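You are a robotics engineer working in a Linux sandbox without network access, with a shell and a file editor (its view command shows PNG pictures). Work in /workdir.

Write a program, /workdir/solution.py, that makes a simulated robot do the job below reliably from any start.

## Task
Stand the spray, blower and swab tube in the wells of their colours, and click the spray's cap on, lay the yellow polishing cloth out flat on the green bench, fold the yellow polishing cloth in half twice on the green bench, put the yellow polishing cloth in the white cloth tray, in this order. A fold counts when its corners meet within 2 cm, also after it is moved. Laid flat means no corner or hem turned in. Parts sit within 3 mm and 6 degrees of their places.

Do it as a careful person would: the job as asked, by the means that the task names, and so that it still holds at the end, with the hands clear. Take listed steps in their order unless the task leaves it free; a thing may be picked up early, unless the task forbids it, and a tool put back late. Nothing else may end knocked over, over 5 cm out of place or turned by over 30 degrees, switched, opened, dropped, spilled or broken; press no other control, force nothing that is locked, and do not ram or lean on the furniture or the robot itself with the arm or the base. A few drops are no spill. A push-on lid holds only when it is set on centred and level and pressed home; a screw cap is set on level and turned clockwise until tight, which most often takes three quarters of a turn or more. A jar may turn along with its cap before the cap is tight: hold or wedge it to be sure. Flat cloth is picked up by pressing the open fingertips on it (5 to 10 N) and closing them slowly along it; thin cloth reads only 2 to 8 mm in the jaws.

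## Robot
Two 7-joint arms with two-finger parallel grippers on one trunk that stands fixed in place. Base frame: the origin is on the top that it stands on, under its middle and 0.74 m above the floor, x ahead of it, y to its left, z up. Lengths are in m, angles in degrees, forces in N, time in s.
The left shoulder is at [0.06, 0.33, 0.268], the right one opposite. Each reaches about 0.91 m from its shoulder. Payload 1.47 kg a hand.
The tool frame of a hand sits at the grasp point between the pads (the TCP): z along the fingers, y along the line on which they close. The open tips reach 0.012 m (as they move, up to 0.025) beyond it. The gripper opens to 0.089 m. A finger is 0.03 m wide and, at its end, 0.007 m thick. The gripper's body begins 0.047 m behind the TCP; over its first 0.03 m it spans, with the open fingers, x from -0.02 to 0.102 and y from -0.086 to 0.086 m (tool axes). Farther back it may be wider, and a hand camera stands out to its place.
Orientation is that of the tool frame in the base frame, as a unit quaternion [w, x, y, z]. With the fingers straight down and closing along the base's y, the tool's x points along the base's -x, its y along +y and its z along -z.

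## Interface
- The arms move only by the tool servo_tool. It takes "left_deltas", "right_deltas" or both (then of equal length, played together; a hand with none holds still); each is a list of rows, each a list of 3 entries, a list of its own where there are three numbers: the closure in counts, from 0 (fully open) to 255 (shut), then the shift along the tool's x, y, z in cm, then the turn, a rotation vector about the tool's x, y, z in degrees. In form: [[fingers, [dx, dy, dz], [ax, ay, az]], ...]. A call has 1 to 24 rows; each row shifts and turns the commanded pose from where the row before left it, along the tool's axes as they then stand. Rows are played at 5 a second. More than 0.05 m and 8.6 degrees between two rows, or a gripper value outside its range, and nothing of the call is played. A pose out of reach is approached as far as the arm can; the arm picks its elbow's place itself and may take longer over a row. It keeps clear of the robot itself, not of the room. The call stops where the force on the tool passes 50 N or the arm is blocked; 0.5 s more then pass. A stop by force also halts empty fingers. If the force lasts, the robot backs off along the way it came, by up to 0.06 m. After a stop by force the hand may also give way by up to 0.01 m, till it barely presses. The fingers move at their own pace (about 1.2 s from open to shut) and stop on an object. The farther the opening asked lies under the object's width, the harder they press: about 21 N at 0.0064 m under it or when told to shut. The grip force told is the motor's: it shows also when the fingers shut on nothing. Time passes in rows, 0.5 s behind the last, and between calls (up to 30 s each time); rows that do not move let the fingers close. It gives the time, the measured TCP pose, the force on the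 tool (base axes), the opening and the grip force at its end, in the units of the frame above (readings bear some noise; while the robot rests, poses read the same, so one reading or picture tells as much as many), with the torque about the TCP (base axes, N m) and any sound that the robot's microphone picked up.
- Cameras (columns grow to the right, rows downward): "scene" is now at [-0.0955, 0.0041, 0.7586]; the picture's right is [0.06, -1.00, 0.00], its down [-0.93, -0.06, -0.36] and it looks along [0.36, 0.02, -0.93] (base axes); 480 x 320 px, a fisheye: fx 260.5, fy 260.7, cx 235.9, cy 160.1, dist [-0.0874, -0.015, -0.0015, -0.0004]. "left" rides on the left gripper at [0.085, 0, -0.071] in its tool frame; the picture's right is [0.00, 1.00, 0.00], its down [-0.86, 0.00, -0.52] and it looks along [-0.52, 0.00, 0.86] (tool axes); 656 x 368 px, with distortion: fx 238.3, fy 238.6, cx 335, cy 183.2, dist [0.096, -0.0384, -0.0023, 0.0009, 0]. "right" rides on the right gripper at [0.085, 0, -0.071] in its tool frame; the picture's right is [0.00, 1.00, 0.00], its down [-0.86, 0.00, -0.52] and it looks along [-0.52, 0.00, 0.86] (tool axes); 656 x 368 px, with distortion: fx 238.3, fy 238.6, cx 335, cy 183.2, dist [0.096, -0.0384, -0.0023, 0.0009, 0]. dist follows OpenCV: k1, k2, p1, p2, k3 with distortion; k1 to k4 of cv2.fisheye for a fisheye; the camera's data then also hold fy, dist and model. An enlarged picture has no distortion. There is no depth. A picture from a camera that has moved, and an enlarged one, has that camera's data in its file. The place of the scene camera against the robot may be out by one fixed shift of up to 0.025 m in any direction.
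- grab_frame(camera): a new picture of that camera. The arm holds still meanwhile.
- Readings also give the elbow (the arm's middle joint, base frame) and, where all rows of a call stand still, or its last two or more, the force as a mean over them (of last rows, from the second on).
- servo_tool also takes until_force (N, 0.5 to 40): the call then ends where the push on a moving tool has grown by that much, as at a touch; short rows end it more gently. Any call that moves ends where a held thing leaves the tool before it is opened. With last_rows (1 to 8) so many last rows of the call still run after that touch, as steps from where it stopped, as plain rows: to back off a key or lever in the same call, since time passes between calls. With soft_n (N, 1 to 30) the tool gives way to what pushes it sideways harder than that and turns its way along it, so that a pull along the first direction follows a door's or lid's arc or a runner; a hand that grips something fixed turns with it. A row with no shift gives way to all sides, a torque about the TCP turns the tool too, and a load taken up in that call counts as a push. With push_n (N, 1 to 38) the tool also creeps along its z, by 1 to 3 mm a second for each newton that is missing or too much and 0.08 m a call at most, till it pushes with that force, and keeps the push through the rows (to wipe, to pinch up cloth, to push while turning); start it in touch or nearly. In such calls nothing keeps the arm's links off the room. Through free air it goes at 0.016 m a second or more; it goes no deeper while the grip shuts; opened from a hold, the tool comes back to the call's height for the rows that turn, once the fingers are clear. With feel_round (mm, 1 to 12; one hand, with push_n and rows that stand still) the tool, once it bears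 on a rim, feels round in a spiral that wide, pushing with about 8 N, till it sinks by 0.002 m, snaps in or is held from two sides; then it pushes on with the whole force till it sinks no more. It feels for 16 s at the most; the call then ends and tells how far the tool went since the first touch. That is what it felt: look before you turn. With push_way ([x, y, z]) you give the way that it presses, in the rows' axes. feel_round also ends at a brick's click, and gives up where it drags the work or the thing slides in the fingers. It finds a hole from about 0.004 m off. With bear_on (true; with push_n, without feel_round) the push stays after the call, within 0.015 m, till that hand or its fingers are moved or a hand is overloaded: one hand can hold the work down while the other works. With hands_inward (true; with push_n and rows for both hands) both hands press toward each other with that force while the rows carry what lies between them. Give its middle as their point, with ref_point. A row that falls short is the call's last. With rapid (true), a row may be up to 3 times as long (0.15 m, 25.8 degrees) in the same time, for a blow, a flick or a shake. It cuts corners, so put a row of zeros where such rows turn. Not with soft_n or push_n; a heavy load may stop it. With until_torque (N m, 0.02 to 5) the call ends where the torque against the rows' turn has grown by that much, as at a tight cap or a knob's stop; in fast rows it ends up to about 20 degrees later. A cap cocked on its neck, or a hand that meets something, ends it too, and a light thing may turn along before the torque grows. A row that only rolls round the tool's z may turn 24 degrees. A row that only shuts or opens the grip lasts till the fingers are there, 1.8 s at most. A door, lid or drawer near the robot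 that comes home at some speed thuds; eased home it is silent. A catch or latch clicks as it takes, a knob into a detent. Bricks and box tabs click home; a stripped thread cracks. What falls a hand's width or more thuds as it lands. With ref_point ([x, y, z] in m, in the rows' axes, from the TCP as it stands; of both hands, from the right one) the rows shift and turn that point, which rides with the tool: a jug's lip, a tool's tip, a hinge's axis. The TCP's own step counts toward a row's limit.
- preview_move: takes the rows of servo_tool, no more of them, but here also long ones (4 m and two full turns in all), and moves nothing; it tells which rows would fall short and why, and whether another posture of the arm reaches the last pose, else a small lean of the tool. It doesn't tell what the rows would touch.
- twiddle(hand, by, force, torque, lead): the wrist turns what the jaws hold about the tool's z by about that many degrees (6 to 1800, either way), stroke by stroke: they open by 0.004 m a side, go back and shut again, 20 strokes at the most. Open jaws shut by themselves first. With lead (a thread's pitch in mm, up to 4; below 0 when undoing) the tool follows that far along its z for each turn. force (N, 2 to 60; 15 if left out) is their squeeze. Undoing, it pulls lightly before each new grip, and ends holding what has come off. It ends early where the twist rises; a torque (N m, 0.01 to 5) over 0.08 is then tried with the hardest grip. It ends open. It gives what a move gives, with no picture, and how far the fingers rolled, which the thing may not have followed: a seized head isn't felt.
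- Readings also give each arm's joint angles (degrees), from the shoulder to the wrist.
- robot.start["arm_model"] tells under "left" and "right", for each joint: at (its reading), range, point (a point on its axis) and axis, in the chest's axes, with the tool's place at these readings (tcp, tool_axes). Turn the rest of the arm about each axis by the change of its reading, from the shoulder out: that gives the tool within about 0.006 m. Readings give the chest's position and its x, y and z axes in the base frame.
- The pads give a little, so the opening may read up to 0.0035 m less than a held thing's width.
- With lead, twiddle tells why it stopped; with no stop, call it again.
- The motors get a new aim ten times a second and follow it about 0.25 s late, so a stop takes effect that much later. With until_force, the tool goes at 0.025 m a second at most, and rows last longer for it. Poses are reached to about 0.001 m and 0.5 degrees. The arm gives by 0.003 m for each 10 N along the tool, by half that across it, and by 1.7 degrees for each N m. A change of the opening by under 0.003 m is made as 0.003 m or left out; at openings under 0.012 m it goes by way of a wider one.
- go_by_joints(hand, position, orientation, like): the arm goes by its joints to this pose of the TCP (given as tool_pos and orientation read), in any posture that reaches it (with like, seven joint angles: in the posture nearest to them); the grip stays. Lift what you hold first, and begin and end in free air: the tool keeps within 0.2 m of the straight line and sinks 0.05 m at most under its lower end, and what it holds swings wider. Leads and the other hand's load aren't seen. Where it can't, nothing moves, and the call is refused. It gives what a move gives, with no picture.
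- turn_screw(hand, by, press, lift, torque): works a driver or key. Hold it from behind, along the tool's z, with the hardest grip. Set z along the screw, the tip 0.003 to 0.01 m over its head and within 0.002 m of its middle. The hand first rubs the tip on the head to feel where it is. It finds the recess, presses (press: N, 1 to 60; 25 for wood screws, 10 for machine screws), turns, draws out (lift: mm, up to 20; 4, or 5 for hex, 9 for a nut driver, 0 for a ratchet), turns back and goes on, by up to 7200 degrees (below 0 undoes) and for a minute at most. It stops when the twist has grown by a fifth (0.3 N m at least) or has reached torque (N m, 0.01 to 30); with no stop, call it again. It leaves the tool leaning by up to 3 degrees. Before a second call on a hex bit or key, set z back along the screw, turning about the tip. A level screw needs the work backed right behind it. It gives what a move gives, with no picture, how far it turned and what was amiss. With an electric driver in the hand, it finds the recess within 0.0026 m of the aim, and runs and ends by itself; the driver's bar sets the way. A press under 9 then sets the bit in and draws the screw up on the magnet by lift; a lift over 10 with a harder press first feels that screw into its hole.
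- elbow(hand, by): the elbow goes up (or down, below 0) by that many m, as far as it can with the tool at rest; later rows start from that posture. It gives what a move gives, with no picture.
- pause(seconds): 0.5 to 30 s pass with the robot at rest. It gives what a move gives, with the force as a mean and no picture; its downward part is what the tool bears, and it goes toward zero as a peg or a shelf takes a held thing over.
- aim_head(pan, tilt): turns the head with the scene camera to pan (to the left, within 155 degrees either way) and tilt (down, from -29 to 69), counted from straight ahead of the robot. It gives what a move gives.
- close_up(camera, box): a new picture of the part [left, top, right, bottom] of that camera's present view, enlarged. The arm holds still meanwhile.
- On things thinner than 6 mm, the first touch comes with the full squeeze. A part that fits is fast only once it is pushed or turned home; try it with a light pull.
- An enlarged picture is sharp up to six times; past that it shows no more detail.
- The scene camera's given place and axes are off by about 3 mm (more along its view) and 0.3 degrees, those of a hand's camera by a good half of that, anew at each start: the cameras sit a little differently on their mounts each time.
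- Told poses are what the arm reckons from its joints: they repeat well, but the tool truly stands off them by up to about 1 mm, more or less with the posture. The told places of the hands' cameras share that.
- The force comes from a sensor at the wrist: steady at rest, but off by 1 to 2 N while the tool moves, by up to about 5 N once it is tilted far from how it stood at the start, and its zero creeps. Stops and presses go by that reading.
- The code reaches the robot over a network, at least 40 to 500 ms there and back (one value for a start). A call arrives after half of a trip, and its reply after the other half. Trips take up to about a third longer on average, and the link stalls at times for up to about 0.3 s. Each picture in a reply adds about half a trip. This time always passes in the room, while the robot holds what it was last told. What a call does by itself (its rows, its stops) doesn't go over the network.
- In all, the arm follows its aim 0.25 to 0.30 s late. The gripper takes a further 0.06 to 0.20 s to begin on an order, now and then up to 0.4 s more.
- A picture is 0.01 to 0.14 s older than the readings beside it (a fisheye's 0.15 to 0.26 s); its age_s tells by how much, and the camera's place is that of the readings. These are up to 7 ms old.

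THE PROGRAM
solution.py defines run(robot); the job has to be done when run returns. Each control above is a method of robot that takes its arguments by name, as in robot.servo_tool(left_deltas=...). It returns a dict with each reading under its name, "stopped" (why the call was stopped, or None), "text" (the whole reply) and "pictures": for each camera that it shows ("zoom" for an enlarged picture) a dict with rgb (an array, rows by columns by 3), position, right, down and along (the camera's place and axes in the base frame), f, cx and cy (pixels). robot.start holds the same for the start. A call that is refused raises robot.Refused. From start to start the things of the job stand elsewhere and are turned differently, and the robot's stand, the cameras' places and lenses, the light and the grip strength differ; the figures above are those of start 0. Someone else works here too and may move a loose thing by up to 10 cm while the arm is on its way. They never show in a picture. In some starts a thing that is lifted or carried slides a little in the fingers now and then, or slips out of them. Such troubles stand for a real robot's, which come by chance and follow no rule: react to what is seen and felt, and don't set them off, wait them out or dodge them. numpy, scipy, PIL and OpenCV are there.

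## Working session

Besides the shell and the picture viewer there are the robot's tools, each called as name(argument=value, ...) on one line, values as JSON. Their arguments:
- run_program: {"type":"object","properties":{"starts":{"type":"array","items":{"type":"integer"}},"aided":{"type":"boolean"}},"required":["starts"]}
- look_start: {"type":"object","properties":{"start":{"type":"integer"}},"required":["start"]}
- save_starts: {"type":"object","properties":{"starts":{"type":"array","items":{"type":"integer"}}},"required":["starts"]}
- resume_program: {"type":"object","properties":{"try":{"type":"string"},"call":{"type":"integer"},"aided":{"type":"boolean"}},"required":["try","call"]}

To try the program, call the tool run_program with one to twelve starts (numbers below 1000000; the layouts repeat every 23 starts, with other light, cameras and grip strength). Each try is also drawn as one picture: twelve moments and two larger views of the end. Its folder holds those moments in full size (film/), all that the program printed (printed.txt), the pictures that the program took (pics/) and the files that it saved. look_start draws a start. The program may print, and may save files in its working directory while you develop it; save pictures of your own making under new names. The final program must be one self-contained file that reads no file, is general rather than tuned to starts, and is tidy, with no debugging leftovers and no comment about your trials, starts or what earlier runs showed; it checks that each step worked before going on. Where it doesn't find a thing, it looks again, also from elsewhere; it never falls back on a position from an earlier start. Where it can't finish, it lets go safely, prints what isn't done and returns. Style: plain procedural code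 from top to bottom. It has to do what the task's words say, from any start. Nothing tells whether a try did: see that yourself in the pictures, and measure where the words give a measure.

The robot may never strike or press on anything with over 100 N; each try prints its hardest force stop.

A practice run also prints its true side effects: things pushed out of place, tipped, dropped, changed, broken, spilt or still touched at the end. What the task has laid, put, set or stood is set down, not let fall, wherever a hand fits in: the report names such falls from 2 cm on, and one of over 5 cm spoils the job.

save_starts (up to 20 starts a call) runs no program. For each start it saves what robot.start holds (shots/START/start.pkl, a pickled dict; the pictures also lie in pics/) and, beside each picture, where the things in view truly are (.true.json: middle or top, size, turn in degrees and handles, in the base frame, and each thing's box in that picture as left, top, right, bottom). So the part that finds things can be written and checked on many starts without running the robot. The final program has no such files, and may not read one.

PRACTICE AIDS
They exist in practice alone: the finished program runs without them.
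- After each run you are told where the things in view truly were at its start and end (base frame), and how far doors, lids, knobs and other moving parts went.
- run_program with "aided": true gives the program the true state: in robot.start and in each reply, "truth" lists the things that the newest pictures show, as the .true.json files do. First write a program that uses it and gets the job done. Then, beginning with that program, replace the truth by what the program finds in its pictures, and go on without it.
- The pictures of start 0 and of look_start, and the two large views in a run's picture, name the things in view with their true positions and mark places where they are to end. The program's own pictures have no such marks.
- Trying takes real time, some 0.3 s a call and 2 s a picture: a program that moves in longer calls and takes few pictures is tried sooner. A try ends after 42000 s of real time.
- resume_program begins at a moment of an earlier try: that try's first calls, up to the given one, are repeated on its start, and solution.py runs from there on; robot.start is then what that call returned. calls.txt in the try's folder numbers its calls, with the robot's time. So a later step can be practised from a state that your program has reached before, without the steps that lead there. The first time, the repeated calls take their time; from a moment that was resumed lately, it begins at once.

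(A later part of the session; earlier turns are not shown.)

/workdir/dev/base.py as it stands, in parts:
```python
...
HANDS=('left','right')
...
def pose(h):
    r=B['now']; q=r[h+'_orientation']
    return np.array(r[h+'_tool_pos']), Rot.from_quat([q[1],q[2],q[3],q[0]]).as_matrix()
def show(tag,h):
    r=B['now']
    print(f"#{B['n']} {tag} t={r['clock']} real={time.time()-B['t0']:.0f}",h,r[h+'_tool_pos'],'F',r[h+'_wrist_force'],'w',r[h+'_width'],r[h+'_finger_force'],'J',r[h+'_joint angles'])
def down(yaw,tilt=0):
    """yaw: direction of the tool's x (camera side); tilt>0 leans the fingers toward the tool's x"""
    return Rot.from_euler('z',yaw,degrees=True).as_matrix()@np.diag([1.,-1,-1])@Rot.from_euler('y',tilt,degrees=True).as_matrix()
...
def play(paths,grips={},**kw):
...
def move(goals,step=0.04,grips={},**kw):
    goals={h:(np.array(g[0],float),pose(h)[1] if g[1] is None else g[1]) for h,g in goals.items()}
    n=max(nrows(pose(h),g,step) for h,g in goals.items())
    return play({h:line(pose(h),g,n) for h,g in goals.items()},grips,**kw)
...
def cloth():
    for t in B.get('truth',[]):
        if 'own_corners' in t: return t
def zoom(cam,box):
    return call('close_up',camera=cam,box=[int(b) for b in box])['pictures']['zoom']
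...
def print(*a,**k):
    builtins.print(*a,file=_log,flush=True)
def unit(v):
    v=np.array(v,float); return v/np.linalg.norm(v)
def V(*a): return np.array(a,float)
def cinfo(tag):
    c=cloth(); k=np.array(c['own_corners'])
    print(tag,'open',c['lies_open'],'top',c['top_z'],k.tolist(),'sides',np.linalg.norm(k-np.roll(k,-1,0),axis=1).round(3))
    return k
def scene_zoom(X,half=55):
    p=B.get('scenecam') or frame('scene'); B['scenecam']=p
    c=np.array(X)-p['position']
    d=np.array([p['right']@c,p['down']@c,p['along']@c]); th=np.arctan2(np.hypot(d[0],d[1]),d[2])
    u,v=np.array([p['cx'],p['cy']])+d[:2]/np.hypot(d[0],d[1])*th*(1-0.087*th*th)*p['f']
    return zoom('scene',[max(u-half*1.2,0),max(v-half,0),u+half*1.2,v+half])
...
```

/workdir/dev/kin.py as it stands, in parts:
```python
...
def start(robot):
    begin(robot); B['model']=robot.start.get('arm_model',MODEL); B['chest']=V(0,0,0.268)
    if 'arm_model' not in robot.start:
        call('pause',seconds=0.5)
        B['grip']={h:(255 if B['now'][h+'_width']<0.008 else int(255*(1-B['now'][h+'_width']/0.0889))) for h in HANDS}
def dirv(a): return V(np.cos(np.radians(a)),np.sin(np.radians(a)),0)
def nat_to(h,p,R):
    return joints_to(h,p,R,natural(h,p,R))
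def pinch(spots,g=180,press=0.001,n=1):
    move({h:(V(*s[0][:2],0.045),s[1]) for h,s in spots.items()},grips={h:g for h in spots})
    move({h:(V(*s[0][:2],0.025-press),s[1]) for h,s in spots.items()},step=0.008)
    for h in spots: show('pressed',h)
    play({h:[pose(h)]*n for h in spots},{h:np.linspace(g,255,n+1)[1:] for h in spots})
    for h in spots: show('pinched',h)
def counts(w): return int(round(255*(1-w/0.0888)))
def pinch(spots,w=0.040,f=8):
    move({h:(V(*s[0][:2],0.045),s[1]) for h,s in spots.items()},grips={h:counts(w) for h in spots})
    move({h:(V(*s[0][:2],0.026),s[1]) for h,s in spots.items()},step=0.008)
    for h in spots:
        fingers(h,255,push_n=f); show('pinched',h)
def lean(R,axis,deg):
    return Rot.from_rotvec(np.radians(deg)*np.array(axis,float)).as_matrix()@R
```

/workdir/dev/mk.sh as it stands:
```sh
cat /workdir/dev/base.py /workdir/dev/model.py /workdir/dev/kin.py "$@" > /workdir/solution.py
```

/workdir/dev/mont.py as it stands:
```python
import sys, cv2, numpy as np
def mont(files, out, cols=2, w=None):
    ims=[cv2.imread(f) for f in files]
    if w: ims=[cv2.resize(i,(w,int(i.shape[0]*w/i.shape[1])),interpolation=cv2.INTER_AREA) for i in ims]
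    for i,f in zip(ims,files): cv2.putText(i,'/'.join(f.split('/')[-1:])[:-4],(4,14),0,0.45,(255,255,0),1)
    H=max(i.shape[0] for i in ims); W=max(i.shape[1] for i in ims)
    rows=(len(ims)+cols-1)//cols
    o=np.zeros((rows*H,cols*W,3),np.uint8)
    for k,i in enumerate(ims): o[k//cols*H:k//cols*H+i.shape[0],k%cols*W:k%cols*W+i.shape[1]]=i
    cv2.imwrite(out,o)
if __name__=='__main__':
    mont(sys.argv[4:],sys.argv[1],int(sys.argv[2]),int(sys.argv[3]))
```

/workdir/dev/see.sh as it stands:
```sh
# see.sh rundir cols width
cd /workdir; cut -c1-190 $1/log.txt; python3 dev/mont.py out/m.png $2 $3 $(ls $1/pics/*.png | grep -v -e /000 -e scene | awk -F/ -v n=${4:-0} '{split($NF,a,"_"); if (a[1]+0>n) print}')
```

View /workdir/out/m.png

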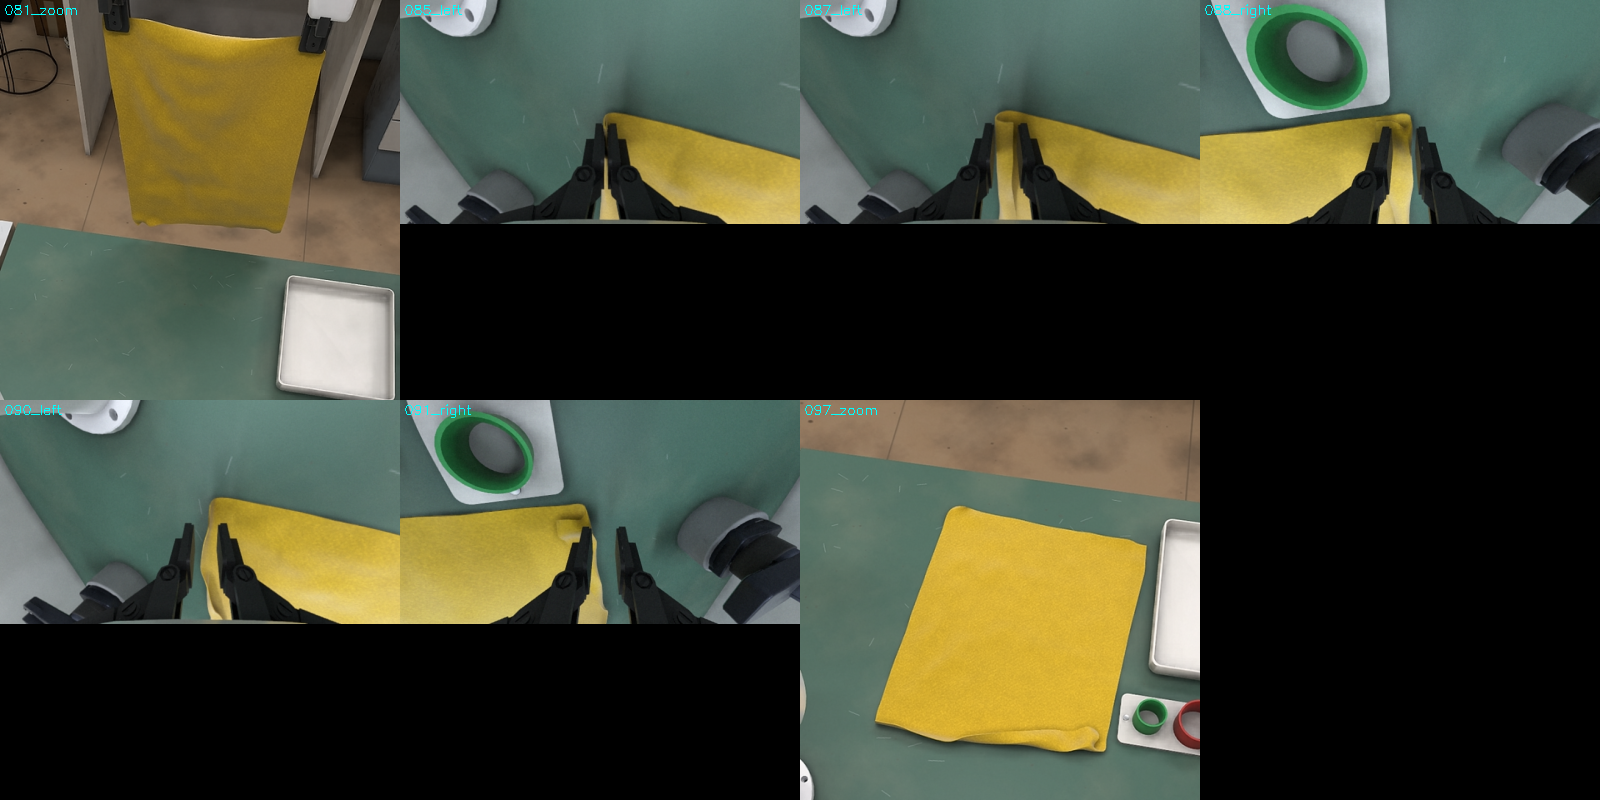

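```bash
cd /workdir
cat > dev/e7.py <<'E'
def handzoom(h):
    return zoom(h,[175,90,495,290])
def run(robot):
    start(robot)
    scene_zoom([0.35,0.08,0],60); k=cinfo('start')
    u=unit((k[2]-k[1])*[1,1,0]); v=V(u[1],-u[0],0); yaw=np.degrees(np.arctan2(v[1],v[0]))
    Rl,Rr=down(yaw),down(yaw+180)
    pl=k[1]+u*0.004-v*0.015; pr=k[0]+u*0.012+v*0.015
    nat_to('left',V(*pl[:2],0.12),Rl); nat_to('right',V(*pr[:2],0.12),Rr)
    pinch({'left':(pl,Rl),'right':(pr,Rr)})
    def at(s,z,step=0.03,**kw): return move({'left':(V(*(pl+u*s)[:2],z),Rl),'right':(V(*(pr+u*s)[:2],z),Rr)},step,**kw)
    at(0.01,0.05); handzoom('left'); handzoom('right'); cinfo('lifted')
    at(0.12,0.15); at(0.2,0.15); at(0.28,0.06); at(0.29,0.032,0.015); show('down','left'); show('down','right'); cinfo('down'); handzoom('left'); handzoom('right')
    play({h:[pose(h)] for h in HANDS},{h:counts(0.04) for h in HANDS}); cinfo('open'); handzoom('left'); handzoom('right')
    at(0.325,0.029,0.01); cinfo('combed');show('down','left'); show('down','right'); handzoom('left'); handzoom('right')
    at(0.32,0.09); cinfo('up'); handzoom('left'); handzoom('right')
E
sh dev/mk.sh dev/e7.py
```

```text
(no output)
```

resume_program(try="runs/011_start10", call=79, aided=true)

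```text
start 10: the program ran to its end; ended at 147 s after 26 calls; force stops 0; side effects: none; picture: runs/012_start10/film.png
truly, at the start (base frame, m): cleaner spray middle [0.314, -0.363, 0.055], turned -36.0 degrees; dust blower middle [0.551, -0.38, 0.063], turned -41.0 degrees; swab tube middle [0.482, -0.378, 0.045], turned -113.0 degrees; spray cap middle [0.38, -0.385, 0.015], turned -95.0 degrees; yellow polishing cloth middle [0.341, 0.171, 0.017], its own corners [[0.399, 0.141, 0.001], [0.453, 0.197, 0.004], [0.281, 0.252, 0.001], [0.294, 0.036, 0.002]], 26% lying open; green bench top [0.21, 0.0, 0.0], turned 90.0 degrees; white cloth tray top [0.43, -0.22, 0.004], turned 90.0 degrees; white cloth tray middle [0.43, -0.22, 0.013], turned 90.0 degrees
truly, at the end (base frame, m): cleaner spray middle [0.314, -0.363, 0.055], turned -36.0 degrees; dust blower middle [0.551, -0.38, 0.063], turned -41.0 degrees; spray cap middle [0.38, -0.385, 0.015], turned -95.0 degrees; yellow polishing cloth middle [0.259, 0.068, 0.003], its own corners [[0.215, -0.064, 0.026], [0.217, 0.194, 0.026], [0.179, 0.219, 0.013], [0.214, -0.057, 0.002]], 47% lying open; green bench top [0.21, 0.0, 0.0], turned 90.0 degrees; white cloth tray top [0.43, -0.22, 0.004], turned 90.0 degrees; white cloth tray middle [0.43, -0.22, 0.013], turned 90.0 degrees; red plug middle [0.131, 0.584, 0.006], turned 90.0 degrees; red test lead middle [0.258, 0.61, 0.003]
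```

```bash
cd /workdir; sh dev/see.sh runs/$(ls runs | tail -1) 4 400 101| sed 's/ J .*//'; tail -2 runs/$(ls runs | tail -1)/calls.txt
```

```text
start open 0.94 top 0.021 [[0.513, -0.101, 0.005], [0.535, 0.18, 0.005], [0.177, 0.214, 0.015], [0.216, -0.063, 0.003]] sides [0.282 0.36  0.28  0.299]
#7 pinched t=131.2 real=17 left [0.5304, 0.1651, 0.0265] F [-2.0, -0.1, 9.7] w 0.0019 27.0
#8 pinched t=133.0 real=25 right [0.5028, -0.084, 0.0262] F [-1.8, 0.0, 9.2] w 0.0024 27.0
lifted open 0.86 top 0.033 [[0.49, -0.096, 0.03], [0.519, 0.175, 0.033], [0.198, 0.216, 0.015], [0.234, -0.063, 0.003]] sides [0.273 0.324 0.282 0.26 ]
#15 down t=140.8 real=66 left [0.2407, 0.1929, 0.0317] F [0.5, -1.2, 0.6] w 0.0019 27.5
#15 down t=140.8 real=66 right [0.2142, -0.0572, 0.0322] F [0.1, 0.7, 0.8] w 0.0024 26.7
down open 0.46 top 0.021 [[0.213, -0.068, 0.018], [0.241, 0.202, 0.02], [0.195, 0.216, 0.015], [0.235, -0.065, 0.002]] sides [0.271 0.048 0.284 0.027]
open open 0.46 top 0.026 [[0.232, -0.068, 0.026], [0.249, 0.201, 0.026], [0.193, 0.216, 0.014], [0.231, -0.057, 0.002]] sides [0.27  0.059 0.276 0.026]
combed open 0.48 top 0.023 [[0.197, -0.066, 0.021], [0.203, 0.192, 0.009], [0.175, 0.22, 0.009], [0.213, -0.057, 0.002]] sides [0.258 0.04  0.28  0.026]
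#21 down t=144.6 real=85 left [0.2059, 0.196, 0.0299] F [0.2, -0.1, -0.3] w 0.04 0.0
#21 down t=144.6 real=85 right [0.179, -0.0552, 0.0297] F [0.1, 0.0, 0.3] w 0.0404 0.1
up open 0.47 top 0.026 [[0.215, -0.064, 0.026], [0.217, 0.194, 0.026], [0.179, 0.219, 0.013], [0.214, -0.057, 0.002]] sides [0.258 0.047 0.278 0.025]
104 146.4 s close_up
105 146.5 s close_up
```

View /workdir/out/m.png

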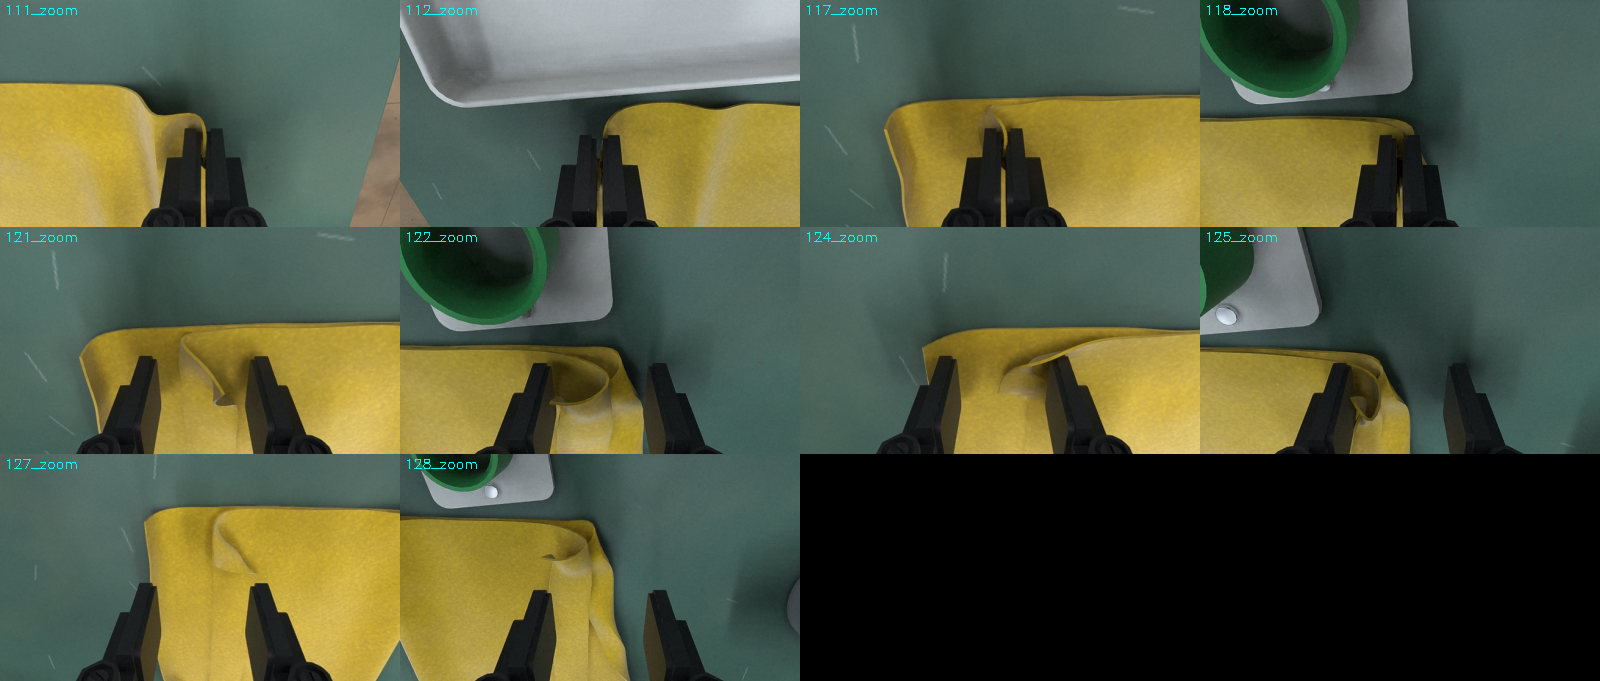

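```bash
cd /workdir
cat >> dev/kin.py <<'E'
def yaw_of(v): return np.degrees(np.arctan2(v[1],v[0]))
def pair(c,yaw,z,half,tilt=0,apart=0):
    """both hands about centre c; yaw = direction from right hand to left hand; tilt about that line"""
    e=dirv(yaw); n=dirv(yaw+90)
    return {'left':(V(c[0],c[1],z)+e*half,lean(lean(down(yaw),n,apart),e,tilt)),'right':(V(c[0],c[1],z)-e*half,lean(lean(down(yaw+180),n,-apart),e,tilt))}
def handzoom(h):
    return zoom(h,[135,70,535,295])
def let_go(w=0.02,hands=HANDS):
    play({h:[pose(h)] for h in hands},{h:counts(w) for h in hands})
def away():
    move({'left':(V(0.45,0.42,0.25),down(20)),'right':(V(0.45,-0.3,0.25),down(-20))},0.048)
E
cat > dev/e8.py <<'E'
def run(robot):
    start(robot)
    scene_zoom([0.35,0.08,0],60); k=cinfo('start')
    u=unit((k[2]-k[1])*[1,1,0]); v=V(u[1],-u[0],0); yaw=yaw_of(v)
    Rl,Rr=down(yaw),down(yaw+180)
    pl=k[1]+u*0.008-v*0.015; pr=k[0]+u*0.008+v*0.015
    nat_to('left',V(*pl[:2],0.12),Rl); nat_to('right',V(*pr[:2],0.12),Rr)
    pinch({'left':(pl,Rl),'right':(pr,Rr)})
    y=0.075; half=0.122
    move(pair([0.45,y],90,0.2,half)); move(pair([0.35,y],90,0.42,half,30)); move(pair([0.19,y],90,0.40,half,45),0.03); show('a','left'); cinfo('hang')
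    move(pair([0.54,y],90,0.06,half,15),0.025); cinfo('b'); move(pair([0.575,y],90,0.033,half,0),0.02); cinfo('b')
    let_go(); handzoom('left'); handzoom('right')
    move(pair([0.585,y],90,0.07,half,0),0.01); handzoom('left'); handzoom('right')
    away(); scene_zoom([0.38,0.08,0],60); k=cinfo('flat')
    # fold 1
    pl=(k[1]+k[2])/2; pr=(k[0]+k[3])/2; yaw=yaw_of(pl-pr); c=(pl+pr)/2; half=np.linalg.norm((pl-pr)[:2])/2-0.015
    g=pair(c,yaw,0.08,half); move(g); pinch({h:(g[h][0],g[h][1]) for h in HANDS})
    move(pair(c,yaw,0.06,half),0.02); handzoom('left'); handzoom('right')
    move(pair(c,yaw,0.23,half),0.03); scene_zoom([0.38,0.08,0.1],60); cinfo('hang')
    d=dirv(45); s=V(0.29,0.04,0)
    move(pair(s,135,0.22,half)); cinfo('hang'); move(pair(s+d*0.19,135,0.06,half),0.025); cinfo('b'); move(pair(s+d*0.23,135,0.034,half),0.02); cinfo('b')
    let_go(0.025); handzoom('left'); handzoom('right'); move(pair(s+d*0.235,135,0.08,half),0.01)
    away(); scene_zoom([0.38,0.12,0],50); k=cinfo('fold1'); print(cloth())
E
sh dev/mk.sh dev/e8.py
```

```text
(no output)
```

resume_program(try="runs/011_start10", call=79, aided=true)

```text
start 10: the program ran to its end; ended at 182 s after 40 calls; force stops 0; side effects: none; picture: runs/013_start10/film.png
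truly, at the start (base frame, m): cleaner spray middle [0.314, -0.363, 0.055], turned -36.0 degrees; dust blower middle [0.551, -0.38, 0.063], turned -41.0 degrees; swab tube middle [0.482, -0.378, 0.045], turned -113.0 degrees; spray cap middle [0.38, -0.385, 0.015], turned -95.0 degrees; yellow polishing cloth middle [0.341, 0.171, 0.017], its own corners [[0.399, 0.141, 0.001], [0.453, 0.197, 0.004], [0.281, 0.252, 0.001], [0.294, 0.036, 0.002]], 26% lying open; green bench top [0.21, 0.0, 0.0], turned 90.0 degrees; white cloth tray top [0.43, -0.22, 0.004], turned 90.0 degrees; white cloth tray middle [0.43, -0.22, 0.013], turned 90.0 degrees
truly, at the end (base frame, m): cleaner spray middle [0.314, -0.363, 0.055], turned -36.0 degrees; dust blower middle [0.551, -0.38, 0.063], turned -41.0 degrees; swab tube middle [0.482, -0.378, 0.045], turned -113.0 degrees; spray cap middle [0.38, -0.385, 0.015], turned -95.0 degrees; yellow polishing cloth middle [0.394, 0.147, 0.003], its own corners [[0.442, -0.017, 0.001], [0.251, 0.188, 0.001], [0.236, 0.194, 0.02], [0.435, -0.018, 0.015]], 50% lying open; green bench top [0.21, 0.0, 0.0], turned 90.0 degrees; white cloth tray top [0.43, -0.22, 0.004], turned 90.0 degrees; white cloth tray middle [0.43, -0.22, 0.013], turned 90.0 degrees; red test lead middle [0.258, 0.61, 0.003]; red plug middle [0.131, 0.584, 0.006], turned 90.0 degrees; yellow test lead middle [0.258, 0.726, 0.003]
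```

```bash
cd /workdir; sh dev/see.sh runs/$(ls runs | tail -1) 4 400 101| sed 's/ J .*//'; tail -2 runs/$(ls runs | tail -1)/calls.txt
```

```text
start open 0.94 top 0.021 [[0.513, -0.101, 0.005], [0.535, 0.18, 0.005], [0.177, 0.214, 0.015], [0.216, -0.063, 0.003]] sides [0.282 0.36  0.28  0.299]
#7 pinched t=131.2 real=16 left [0.5274, 0.1653, 0.0264] F [-1.7, 0.4, 7.6] w 0.0024 27.0
#8 pinched t=132.8 real=22 right [0.5082, -0.0833, 0.0264] F [-2.3, -0.2, 8.7] w 0.0024 27.2
#11 a t=139.1 real=54 left [0.1896, 0.1971, 0.3994] F [0.1, -0.2, -0.4] w 0.0024 26.8
hang open 0.11 top 0.394 [[0.18, -0.057, 0.392], [0.179, 0.206, 0.388], [0.156, 0.222, 0.044], [0.147, -0.067, 0.046]] sides [0.263 0.345 0.289 0.348]
b open 0.92 top 0.052 [[0.533, -0.058, 0.046], [0.536, 0.204, 0.045], [0.21, 0.223, 0.014], [0.196, -0.067, 0.006]] sides [0.262 0.328 0.29  0.339]
b open 0.95 top 0.025 [[0.574, -0.058, 0.02], [0.575, 0.207, 0.018], [0.239, 0.22, 0.014], [0.233, -0.073, 0.006]] sides [0.265 0.336 0.293 0.342]
flat open 0.99 top 0.015 [[0.599, -0.068, 0.011], [0.6, 0.21, 0.009], [0.239, 0.22, 0.014], [0.233, -0.073, 0.006]] sides [0.278 0.361 0.293 0.366]
#25 pinched t=162.5 real=130 left [0.4202, 0.1992, 0.0264] F [-1.0, -0.6, 6.4] w 0.0024 27.0
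#26 pinched t=164.7 real=142 right [0.4179, -0.0538, 0.0262] F [-0.7, -0.5, 9.3] w 0.0024 26.6
hang open 0.07 top 0.22 [[0.431, -0.071, 0.036], [0.427, 0.214, 0.035], [0.41, 0.222, 0.041], [0.401, -0.068, 0.04]] sides [0.285 0.02  0.29  0.03 ]
STOP servo_tool stopped in row 6 (left hand): the arm was blocked (upper arm on something outside); the commanded pose is now the measured one
hang open 0.09 top 0.212 [[0.411, -0.063, 0.028], [0.256, 0.172, 0.026], [0.232, 0.166, 0.029], [0.386, -0.08, 0.032]] sides [0.282 0.025 0.29  0.03 ]
b open 0.45 top 0.05 [[0.419, -0.033, 0.001], [0.236, 0.178, 0.001], [0.215, 0.177, 0.013], [0.409, -0.035, 0.014]] sides [0.279 0.024 0.287 0.017]
b open 0.49 top 0.024 [[0.442, -0.017, 0.001], [0.25, 0.187, 0.001], [0.236, 0.193, 0.021], [0.435, -0.018, 0.015]] sides [0.28  0.025 0.29  0.016]
fold1 open 0.5 top 0.02 [[0.442, -0.017, 0.001], [0.251, 0.188, 0.001], [0.236, 0.194, 0.02], [0.435, -0.018, 0.015]] sides [0.28  0.025 0.291 0.016]
{'name': 'yellow polishing cloth', 'centre': [0.394, 0.147, 0.003], 'corners': [[0.562, 0.109, 0.014], [0.351, 0.308, 0.007], [0.236, 0.194, 0.02], [0.435, -0.018, 0.015]], 'top_z': 0.02, 'o
118 181.8 s servo_tool
119 181.8 s close_up
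```

View /workdir/out/m.png

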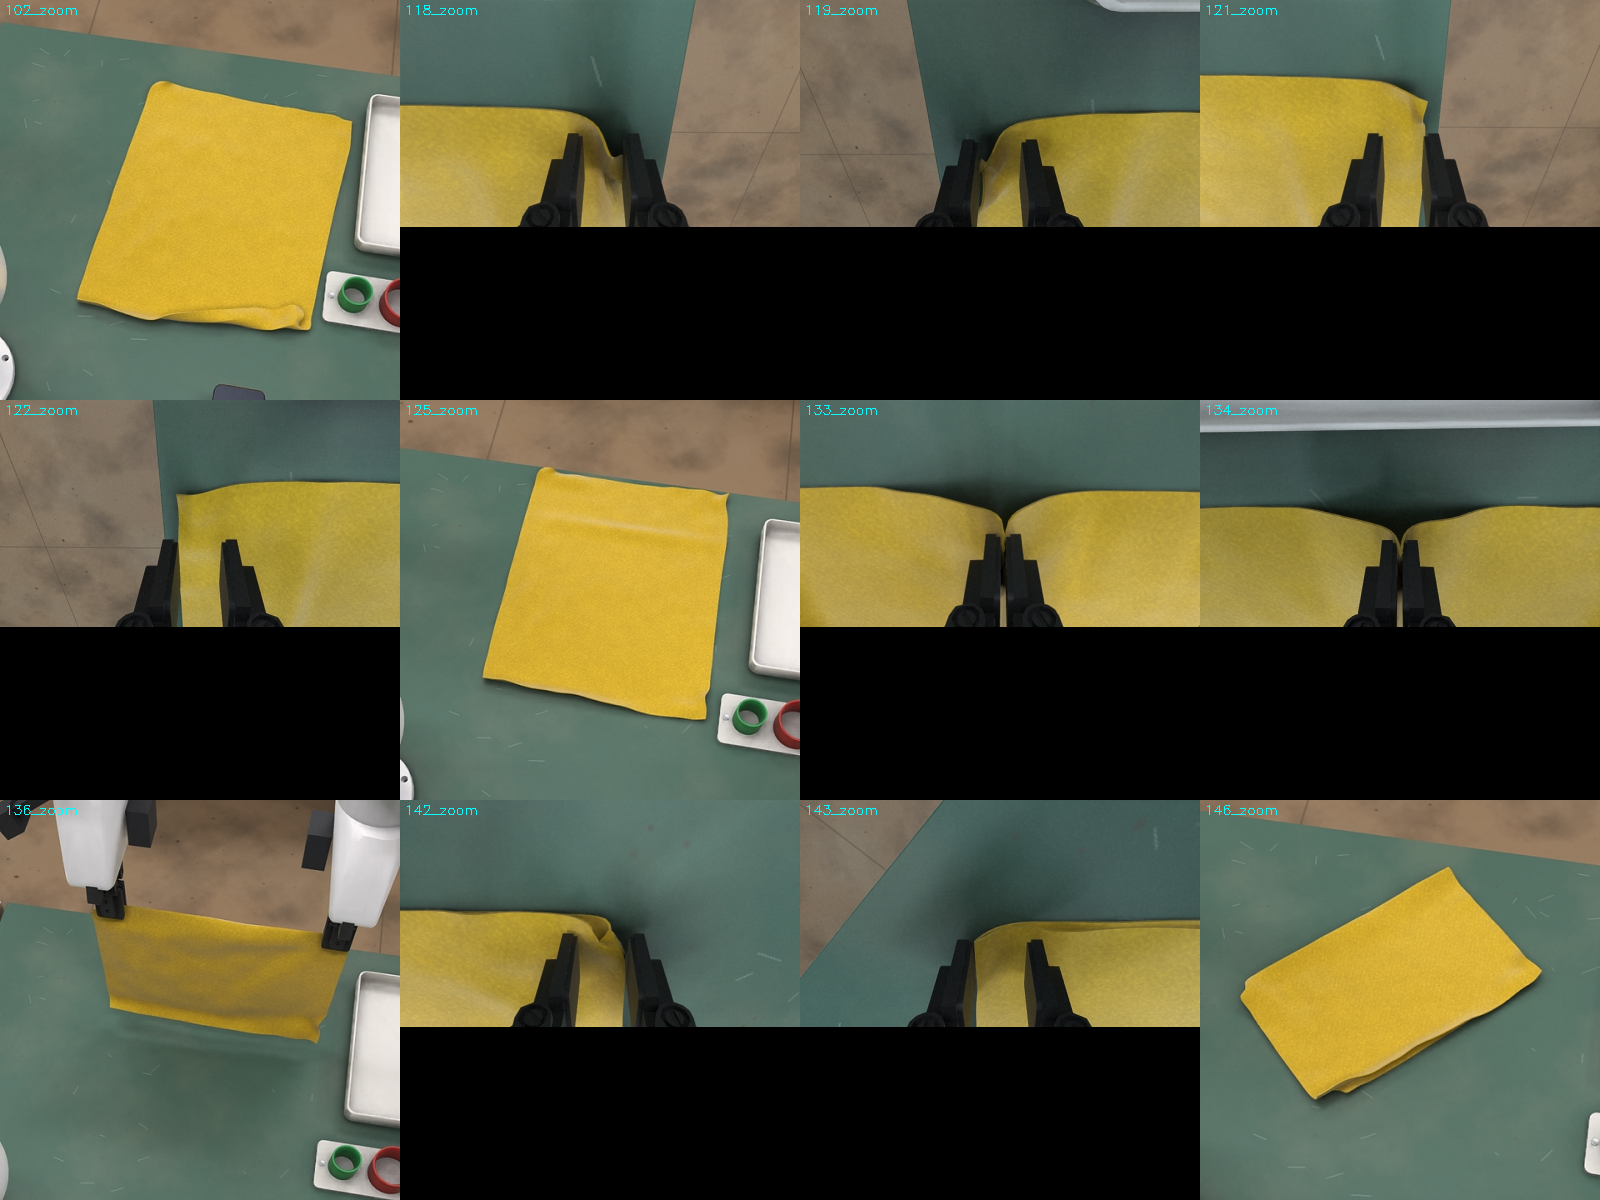

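```bash
cd /workdir && cat dev/base.py && cat dev/kin.py && ls dev runs
```

```text
import numpy as np, time, pickle, cv2
from scipy.spatial.transform import Rotation as Rot
np.set_printoptions(precision=4,suppress=True,linewidth=150)
B={}
HANDS=('left','right')
def begin(robot):
    B['robot']=robot; B['now']=dict(robot.start); B['t0']=time.time(); B['n']=0
    B['grip']={h:(255 if robot.start.get(h+'_width',1)<0.012 else 0) for h in HANDS}
def call(name,**kw):
    t=time.time()
    r=getattr(B['robot'],name)(**kw); B['n']+=1
    if 'clock' in r: B['now']=r
    if r.get('truth'): B['truth']=r['truth']
    if r['stopped']: print('STOP',name,r['stopped'])
    return r
def pose(h):
    r=B['now']; q=r[h+'_orientation']
    return np.array(r[h+'_tool_pos']), Rot.from_quat([q[1],q[2],q[3],q[0]]).as_matrix()
def show(tag,h):
    r=B['now']
    print(f"#{B['n']} {tag} t={r['clock']} real={time.time()-B['t0']:.0f}",h,r[h+'_tool_pos'],'F',r[h+'_wrist_force'],'w',r[h+'_width'],r[h+'_finger_force'],'J',r[h+'_joint angles'])
def down(yaw,tilt=0):
    """yaw: direction of the tool's x (camera side); tilt>0 leans the fingers toward the tool's x"""
    return Rot.from_euler('z',yaw,degrees=True).as_matrix()@np.diag([1.,-1,-1])@Rot.from_euler('y',tilt,degrees=True).as_matrix()
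def line(a,b,n):
    rv=Rot.from_matrix(a[1].T@b[1]).as_rotvec()
    return [(a[0]+(b[0]-a[0])*k/n,a[1]@Rot.from_rotvec(rv*k/n).as_matrix()) for k in range(1,n+1)]
def nrows(a,b,step):
    return int(max(np.linalg.norm(b[0]-a[0])/step,np.degrees(Rot.from_matrix(a[1].T@b[1]).magnitude())/8))+1
def play(paths,grips={},**kw):
    n=len(next(iter(paths.values())))
    rows={}
    for h,path in paths.items():
        g=grips.get(h,B['grip'][h]); g=np.broadcast_to(g,n); a=pose(h); rows[h]=[]
        for k,b in enumerate(path):
            rows[h].append([int(g[k]),(a[1].T@(b[0]-a[0])*100).tolist(),np.degrees(Rot.from_matrix(a[1].T@b[1]).as_rotvec()).tolist()]); a=b
        B['grip'][h]=int(g[-1])
    for k in range(0,n,24):
        r=call('servo_tool',**{h+'_deltas':v[k:k+24] for h,v in rows.items()},**kw)
        if r['stopped']: break
    return r
def move(goals,step=0.04,grips={},**kw):
    goals={h:(np.array(g[0],float),pose(h)[1] if g[1] is None else g[1]) for h,g in goals.items()}
    n=max(nrows(pose(h),g,step) for h,g in goals.items())
    return play({h:line(pose(h),g,n) for h,g in goals.items()},grips,**kw)
def go(h,p,R=None,step=0.04,grip=None,**kw):
    return move({h:(p,R)},step,{} if grip is None else {h:grip},**kw)
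def fingers(h,g,**kw):
    return play({h:[pose(h)]*np.size(g)},{h:g},**kw)
def quat(R):
    q=Rot.from_matrix(R).as_quat(); return [q[3],q[0],q[1],q[2]]
def joints_to(h,p,R,like=None):
    return call('go_by_joints',hand=h,position=list(map(float,p)),orientation=quat(R),**({} if like is None else {'like':list(map(float,like))}))
def cloth():
    for t in B.get('truth',[]):
        if 'own_corners' in t: return t
def zoom(cam,box):
    return call('close_up',camera=cam,box=[int(b) for b in box])['pictures']['zoom']
def frame(cam):
    return call('grab_frame',camera=cam)['pictures'][cam]
import builtins
_log=open('log.txt','w')
def print(*a,**k):
    builtins.print(*a,file=_log,flush=True)
def unit(v):
    v=np.array(v,float); return v/np.linalg.norm(v)
def V(*a): return np.array(a,float)
def cinfo(tag):
    c=cloth(); k=np.array(c['own_corners'])
    print(tag,'open',c['lies_open'],'top',c['top_z'],k.tolist(),'sides',np.linalg.norm(k-np.roll(k,-1,0),axis=1).round(3))
    return k
def scene_zoom(X,half=55):
    p=B.get('scenecam') or frame('scene'); B['scenecam']=p
    c=np.array(X)-p['position']
    d=np.array([p['right']@c,p['down']@c,p['along']@c]); th=np.arctan2(np.hypot(d[0],d[1]),d[2])
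    u,v=np.array([p['cx'],p['cy']])+d[:2]/np.hypot(d[0],d[1])*th*(1-0.087*th*th)*p['f']
    return zoom('scene',[max(u-half*1.2,0),max(v-half,0),u+half*1.2,v+half])
def park():
    for h,s in (('right',-1),('left',1)):
        joints_to(h,[0.42,s*0.47,0.30],down(s*20),[-20,0,0,100,0,80,0])
def pinch(spots,g=160,press=0.001):
    """spots: hand -> (xy,R)"""
    move({h:(V(*s[0][:2],0.06),s[1]) for h,s in spots.items()},grips={h:g for h in spots})
    move({h:(V(*s[0][:2],0.0245-press),s[1]) for h,s in spots.items()},step=0.01)
    for h in spots: show('pressed',h)
    play({h:[pose(h)]*6 for h in spots},{h:np.minimum(np.linspace(g,275,7)[1:],255) for h in spots})
    for h in spots: show('pinched',h)
def arm_frames(h,q):
    """Joint points, joint axes and the TCP pose for joint angles q (degrees)."""
    m=B['model'][h]; R=np.eye(3); t=B['chest'].copy(); pts=[]; axes=[]
    for i in range(7):
        a=np.array(m['axis'][i]); a/=np.linalg.norm(a); p=np.array(m['point'][i])
        pts.append(R@p+t); axes.append(R@a)
        Ri=cv2.Rodrigues(a*np.radians(q[i]-m['at'][i]))[0]
        t=t+R@(p-Ri@p); R=R@Ri
    return np.array(pts),np.array(axes),R@np.array(m['tcp'])+t,R@np.array(m['tool_axes']).T
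def ik(h,p,R,q0,pull=None,iters=60):
    rng=np.array(B['model'][h]['range']); lo,hi=rng[:,0]+2,rng[:,1]-2
    q=np.clip(np.array(q0,float),lo,hi)
    for k in range(iters):
        pts,axes,t,Rt=arm_frames(h,q)
        e=np.r_[p-t,0.2*cv2.Rodrigues(R@Rt.T)[0].ravel()]
        if np.linalg.norm(e)<3e-4 and (pull is None or k>8): return q
        J=np.vstack([np.cross(axes,t-pts).T,0.2*axes.T]); free=np.ones(7)
        for _ in range(2):
            Jf=J*free; inv=Jf.T@np.linalg.inv(Jf@Jf.T+1e-4*np.eye(6)); d=inv@e
            if pull is not None and k<8: d+=(np.eye(7)-inv@Jf)@(free*np.radians(pull-q)*[0,0,0.7,0,0,0,0])
            d=np.degrees(d); out=(q+d<lo)|(q+d>hi)
            if not out.any(): break
            free=free*~(out&((q<=lo)|(q>=hi)))
        q=np.clip(q+d*min(1,25/np.abs(d).max()),lo,hi)
    return None
def natural(h,p,R):
    s=1 if h=='left' else -1
    az=np.degrees(np.arctan2(p[1]-s*0.33,p[0]-0.06)); yaw=np.degrees(np.arctan2(R[1,0],R[0,0]))
    rel=(yaw-az+180)%360-180
    return ik(h,np.array(p,float),R,[-s*az,0,0,120,0,60,s*rel],np.zeros(7))
def start(robot):
    begin(robot); B['model']=robot.start.get('arm_model',MODEL); B['chest']=V(0,0,0.268)
    if 'arm_model' not in robot.start:
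        call('pause',seconds=0.5)
        B['grip']={h:(255 if B['now'][h+'_width']<0.008 else int(255*(1-B['now'][h+'_width']/0.0889))) for h in HANDS}
def dirv(a): return V(np.cos(np.radians(a)),np.sin(np.radians(a)),0)
def nat_to(h,p,R):
    return joints_to(h,p,R,natural(h,p,R))
def pinch(spots,g=180,press=0.001,n=1):
    move({h:(V(*s[0][:2],0.045),s[1]) for h,s in spots.items()},grips={h:g for h in spots})
    move({h:(V(*s[0][:2],0.025-press),s[1]) for h,s in spots.items()},step=0.008)
    for h in spots: show('pressed',h)
    play({h:[pose(h)]*n for h in spots},{h:np.linspace(g,255,n+1)[1:] for h in spots})
    for h in spots: show('pinched',h)
def counts(w): return int(round(255*(1-w/0.0888)))
def pinch(spots,w=0.040,f=8):
    move({h:(V(*s[0][:2],0.045),s[1]) for h,s in spots.items()},grips={h:counts(w) for h in spots})
    move({h:(V(*s[0][:2],0.026),s[1]) for h,s in spots.items()},step=0.008)
    for h in spots:
        fingers(h,255,push_n=f); show('pinched',h)
def lean(R,axis,deg):
    return Rot.from_rotvec(np.radians(deg)*np.array(axis,float)).as_matrix()@R
def yaw_of(v): return np.degrees(np.arctan2(v[1],v[0]))
def pair(c,yaw,z,half,tilt=0,apart=0):
    """both hands about centre c; yaw = direction from right hand to left hand; tilt about that line"""
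    e=dirv(yaw); n=dirv(yaw+90)
    return {'left':(V(c[0],c[1],z)+e*half,lean(lean(down(yaw),n,apart),e,tilt)),'right':(V(c[0],c[1],z)-e*half,lean(lean(down(yaw+180),n,-apart),e,tilt))}
def handzoom(h):
    return zoom(h,[135,70,535,295])
def let_go(w=0.02,hands=HANDS):
    play({h:[pose(h)] for h in hands},{h:counts(w) for h in hands})
def away():
    move({'left':(V(0.45,0.42,0.25),down(20)),'right':(V(0.45,-0.3,0.25),down(-20))},0.048)
dev:
base.py
e1.py
e2.py
e3.py
e4.py
e5.py
e6.py
e7.py
e8.py
kin.py
mk.sh
model.py
mont.py
ov.py
see.sh
t_kin.py
v1.py

runs:
002_start1
004_start0
005_start0
006_start0
006_start1
006_start10
006_start11
006_start2
006_start3
006_start4
006_start5
006_start6
006_start7
006_start8
006_start9
007_start10
007_start4
008_start10
009_start10
010_start10
011_start10
012_start10
013_start10
```

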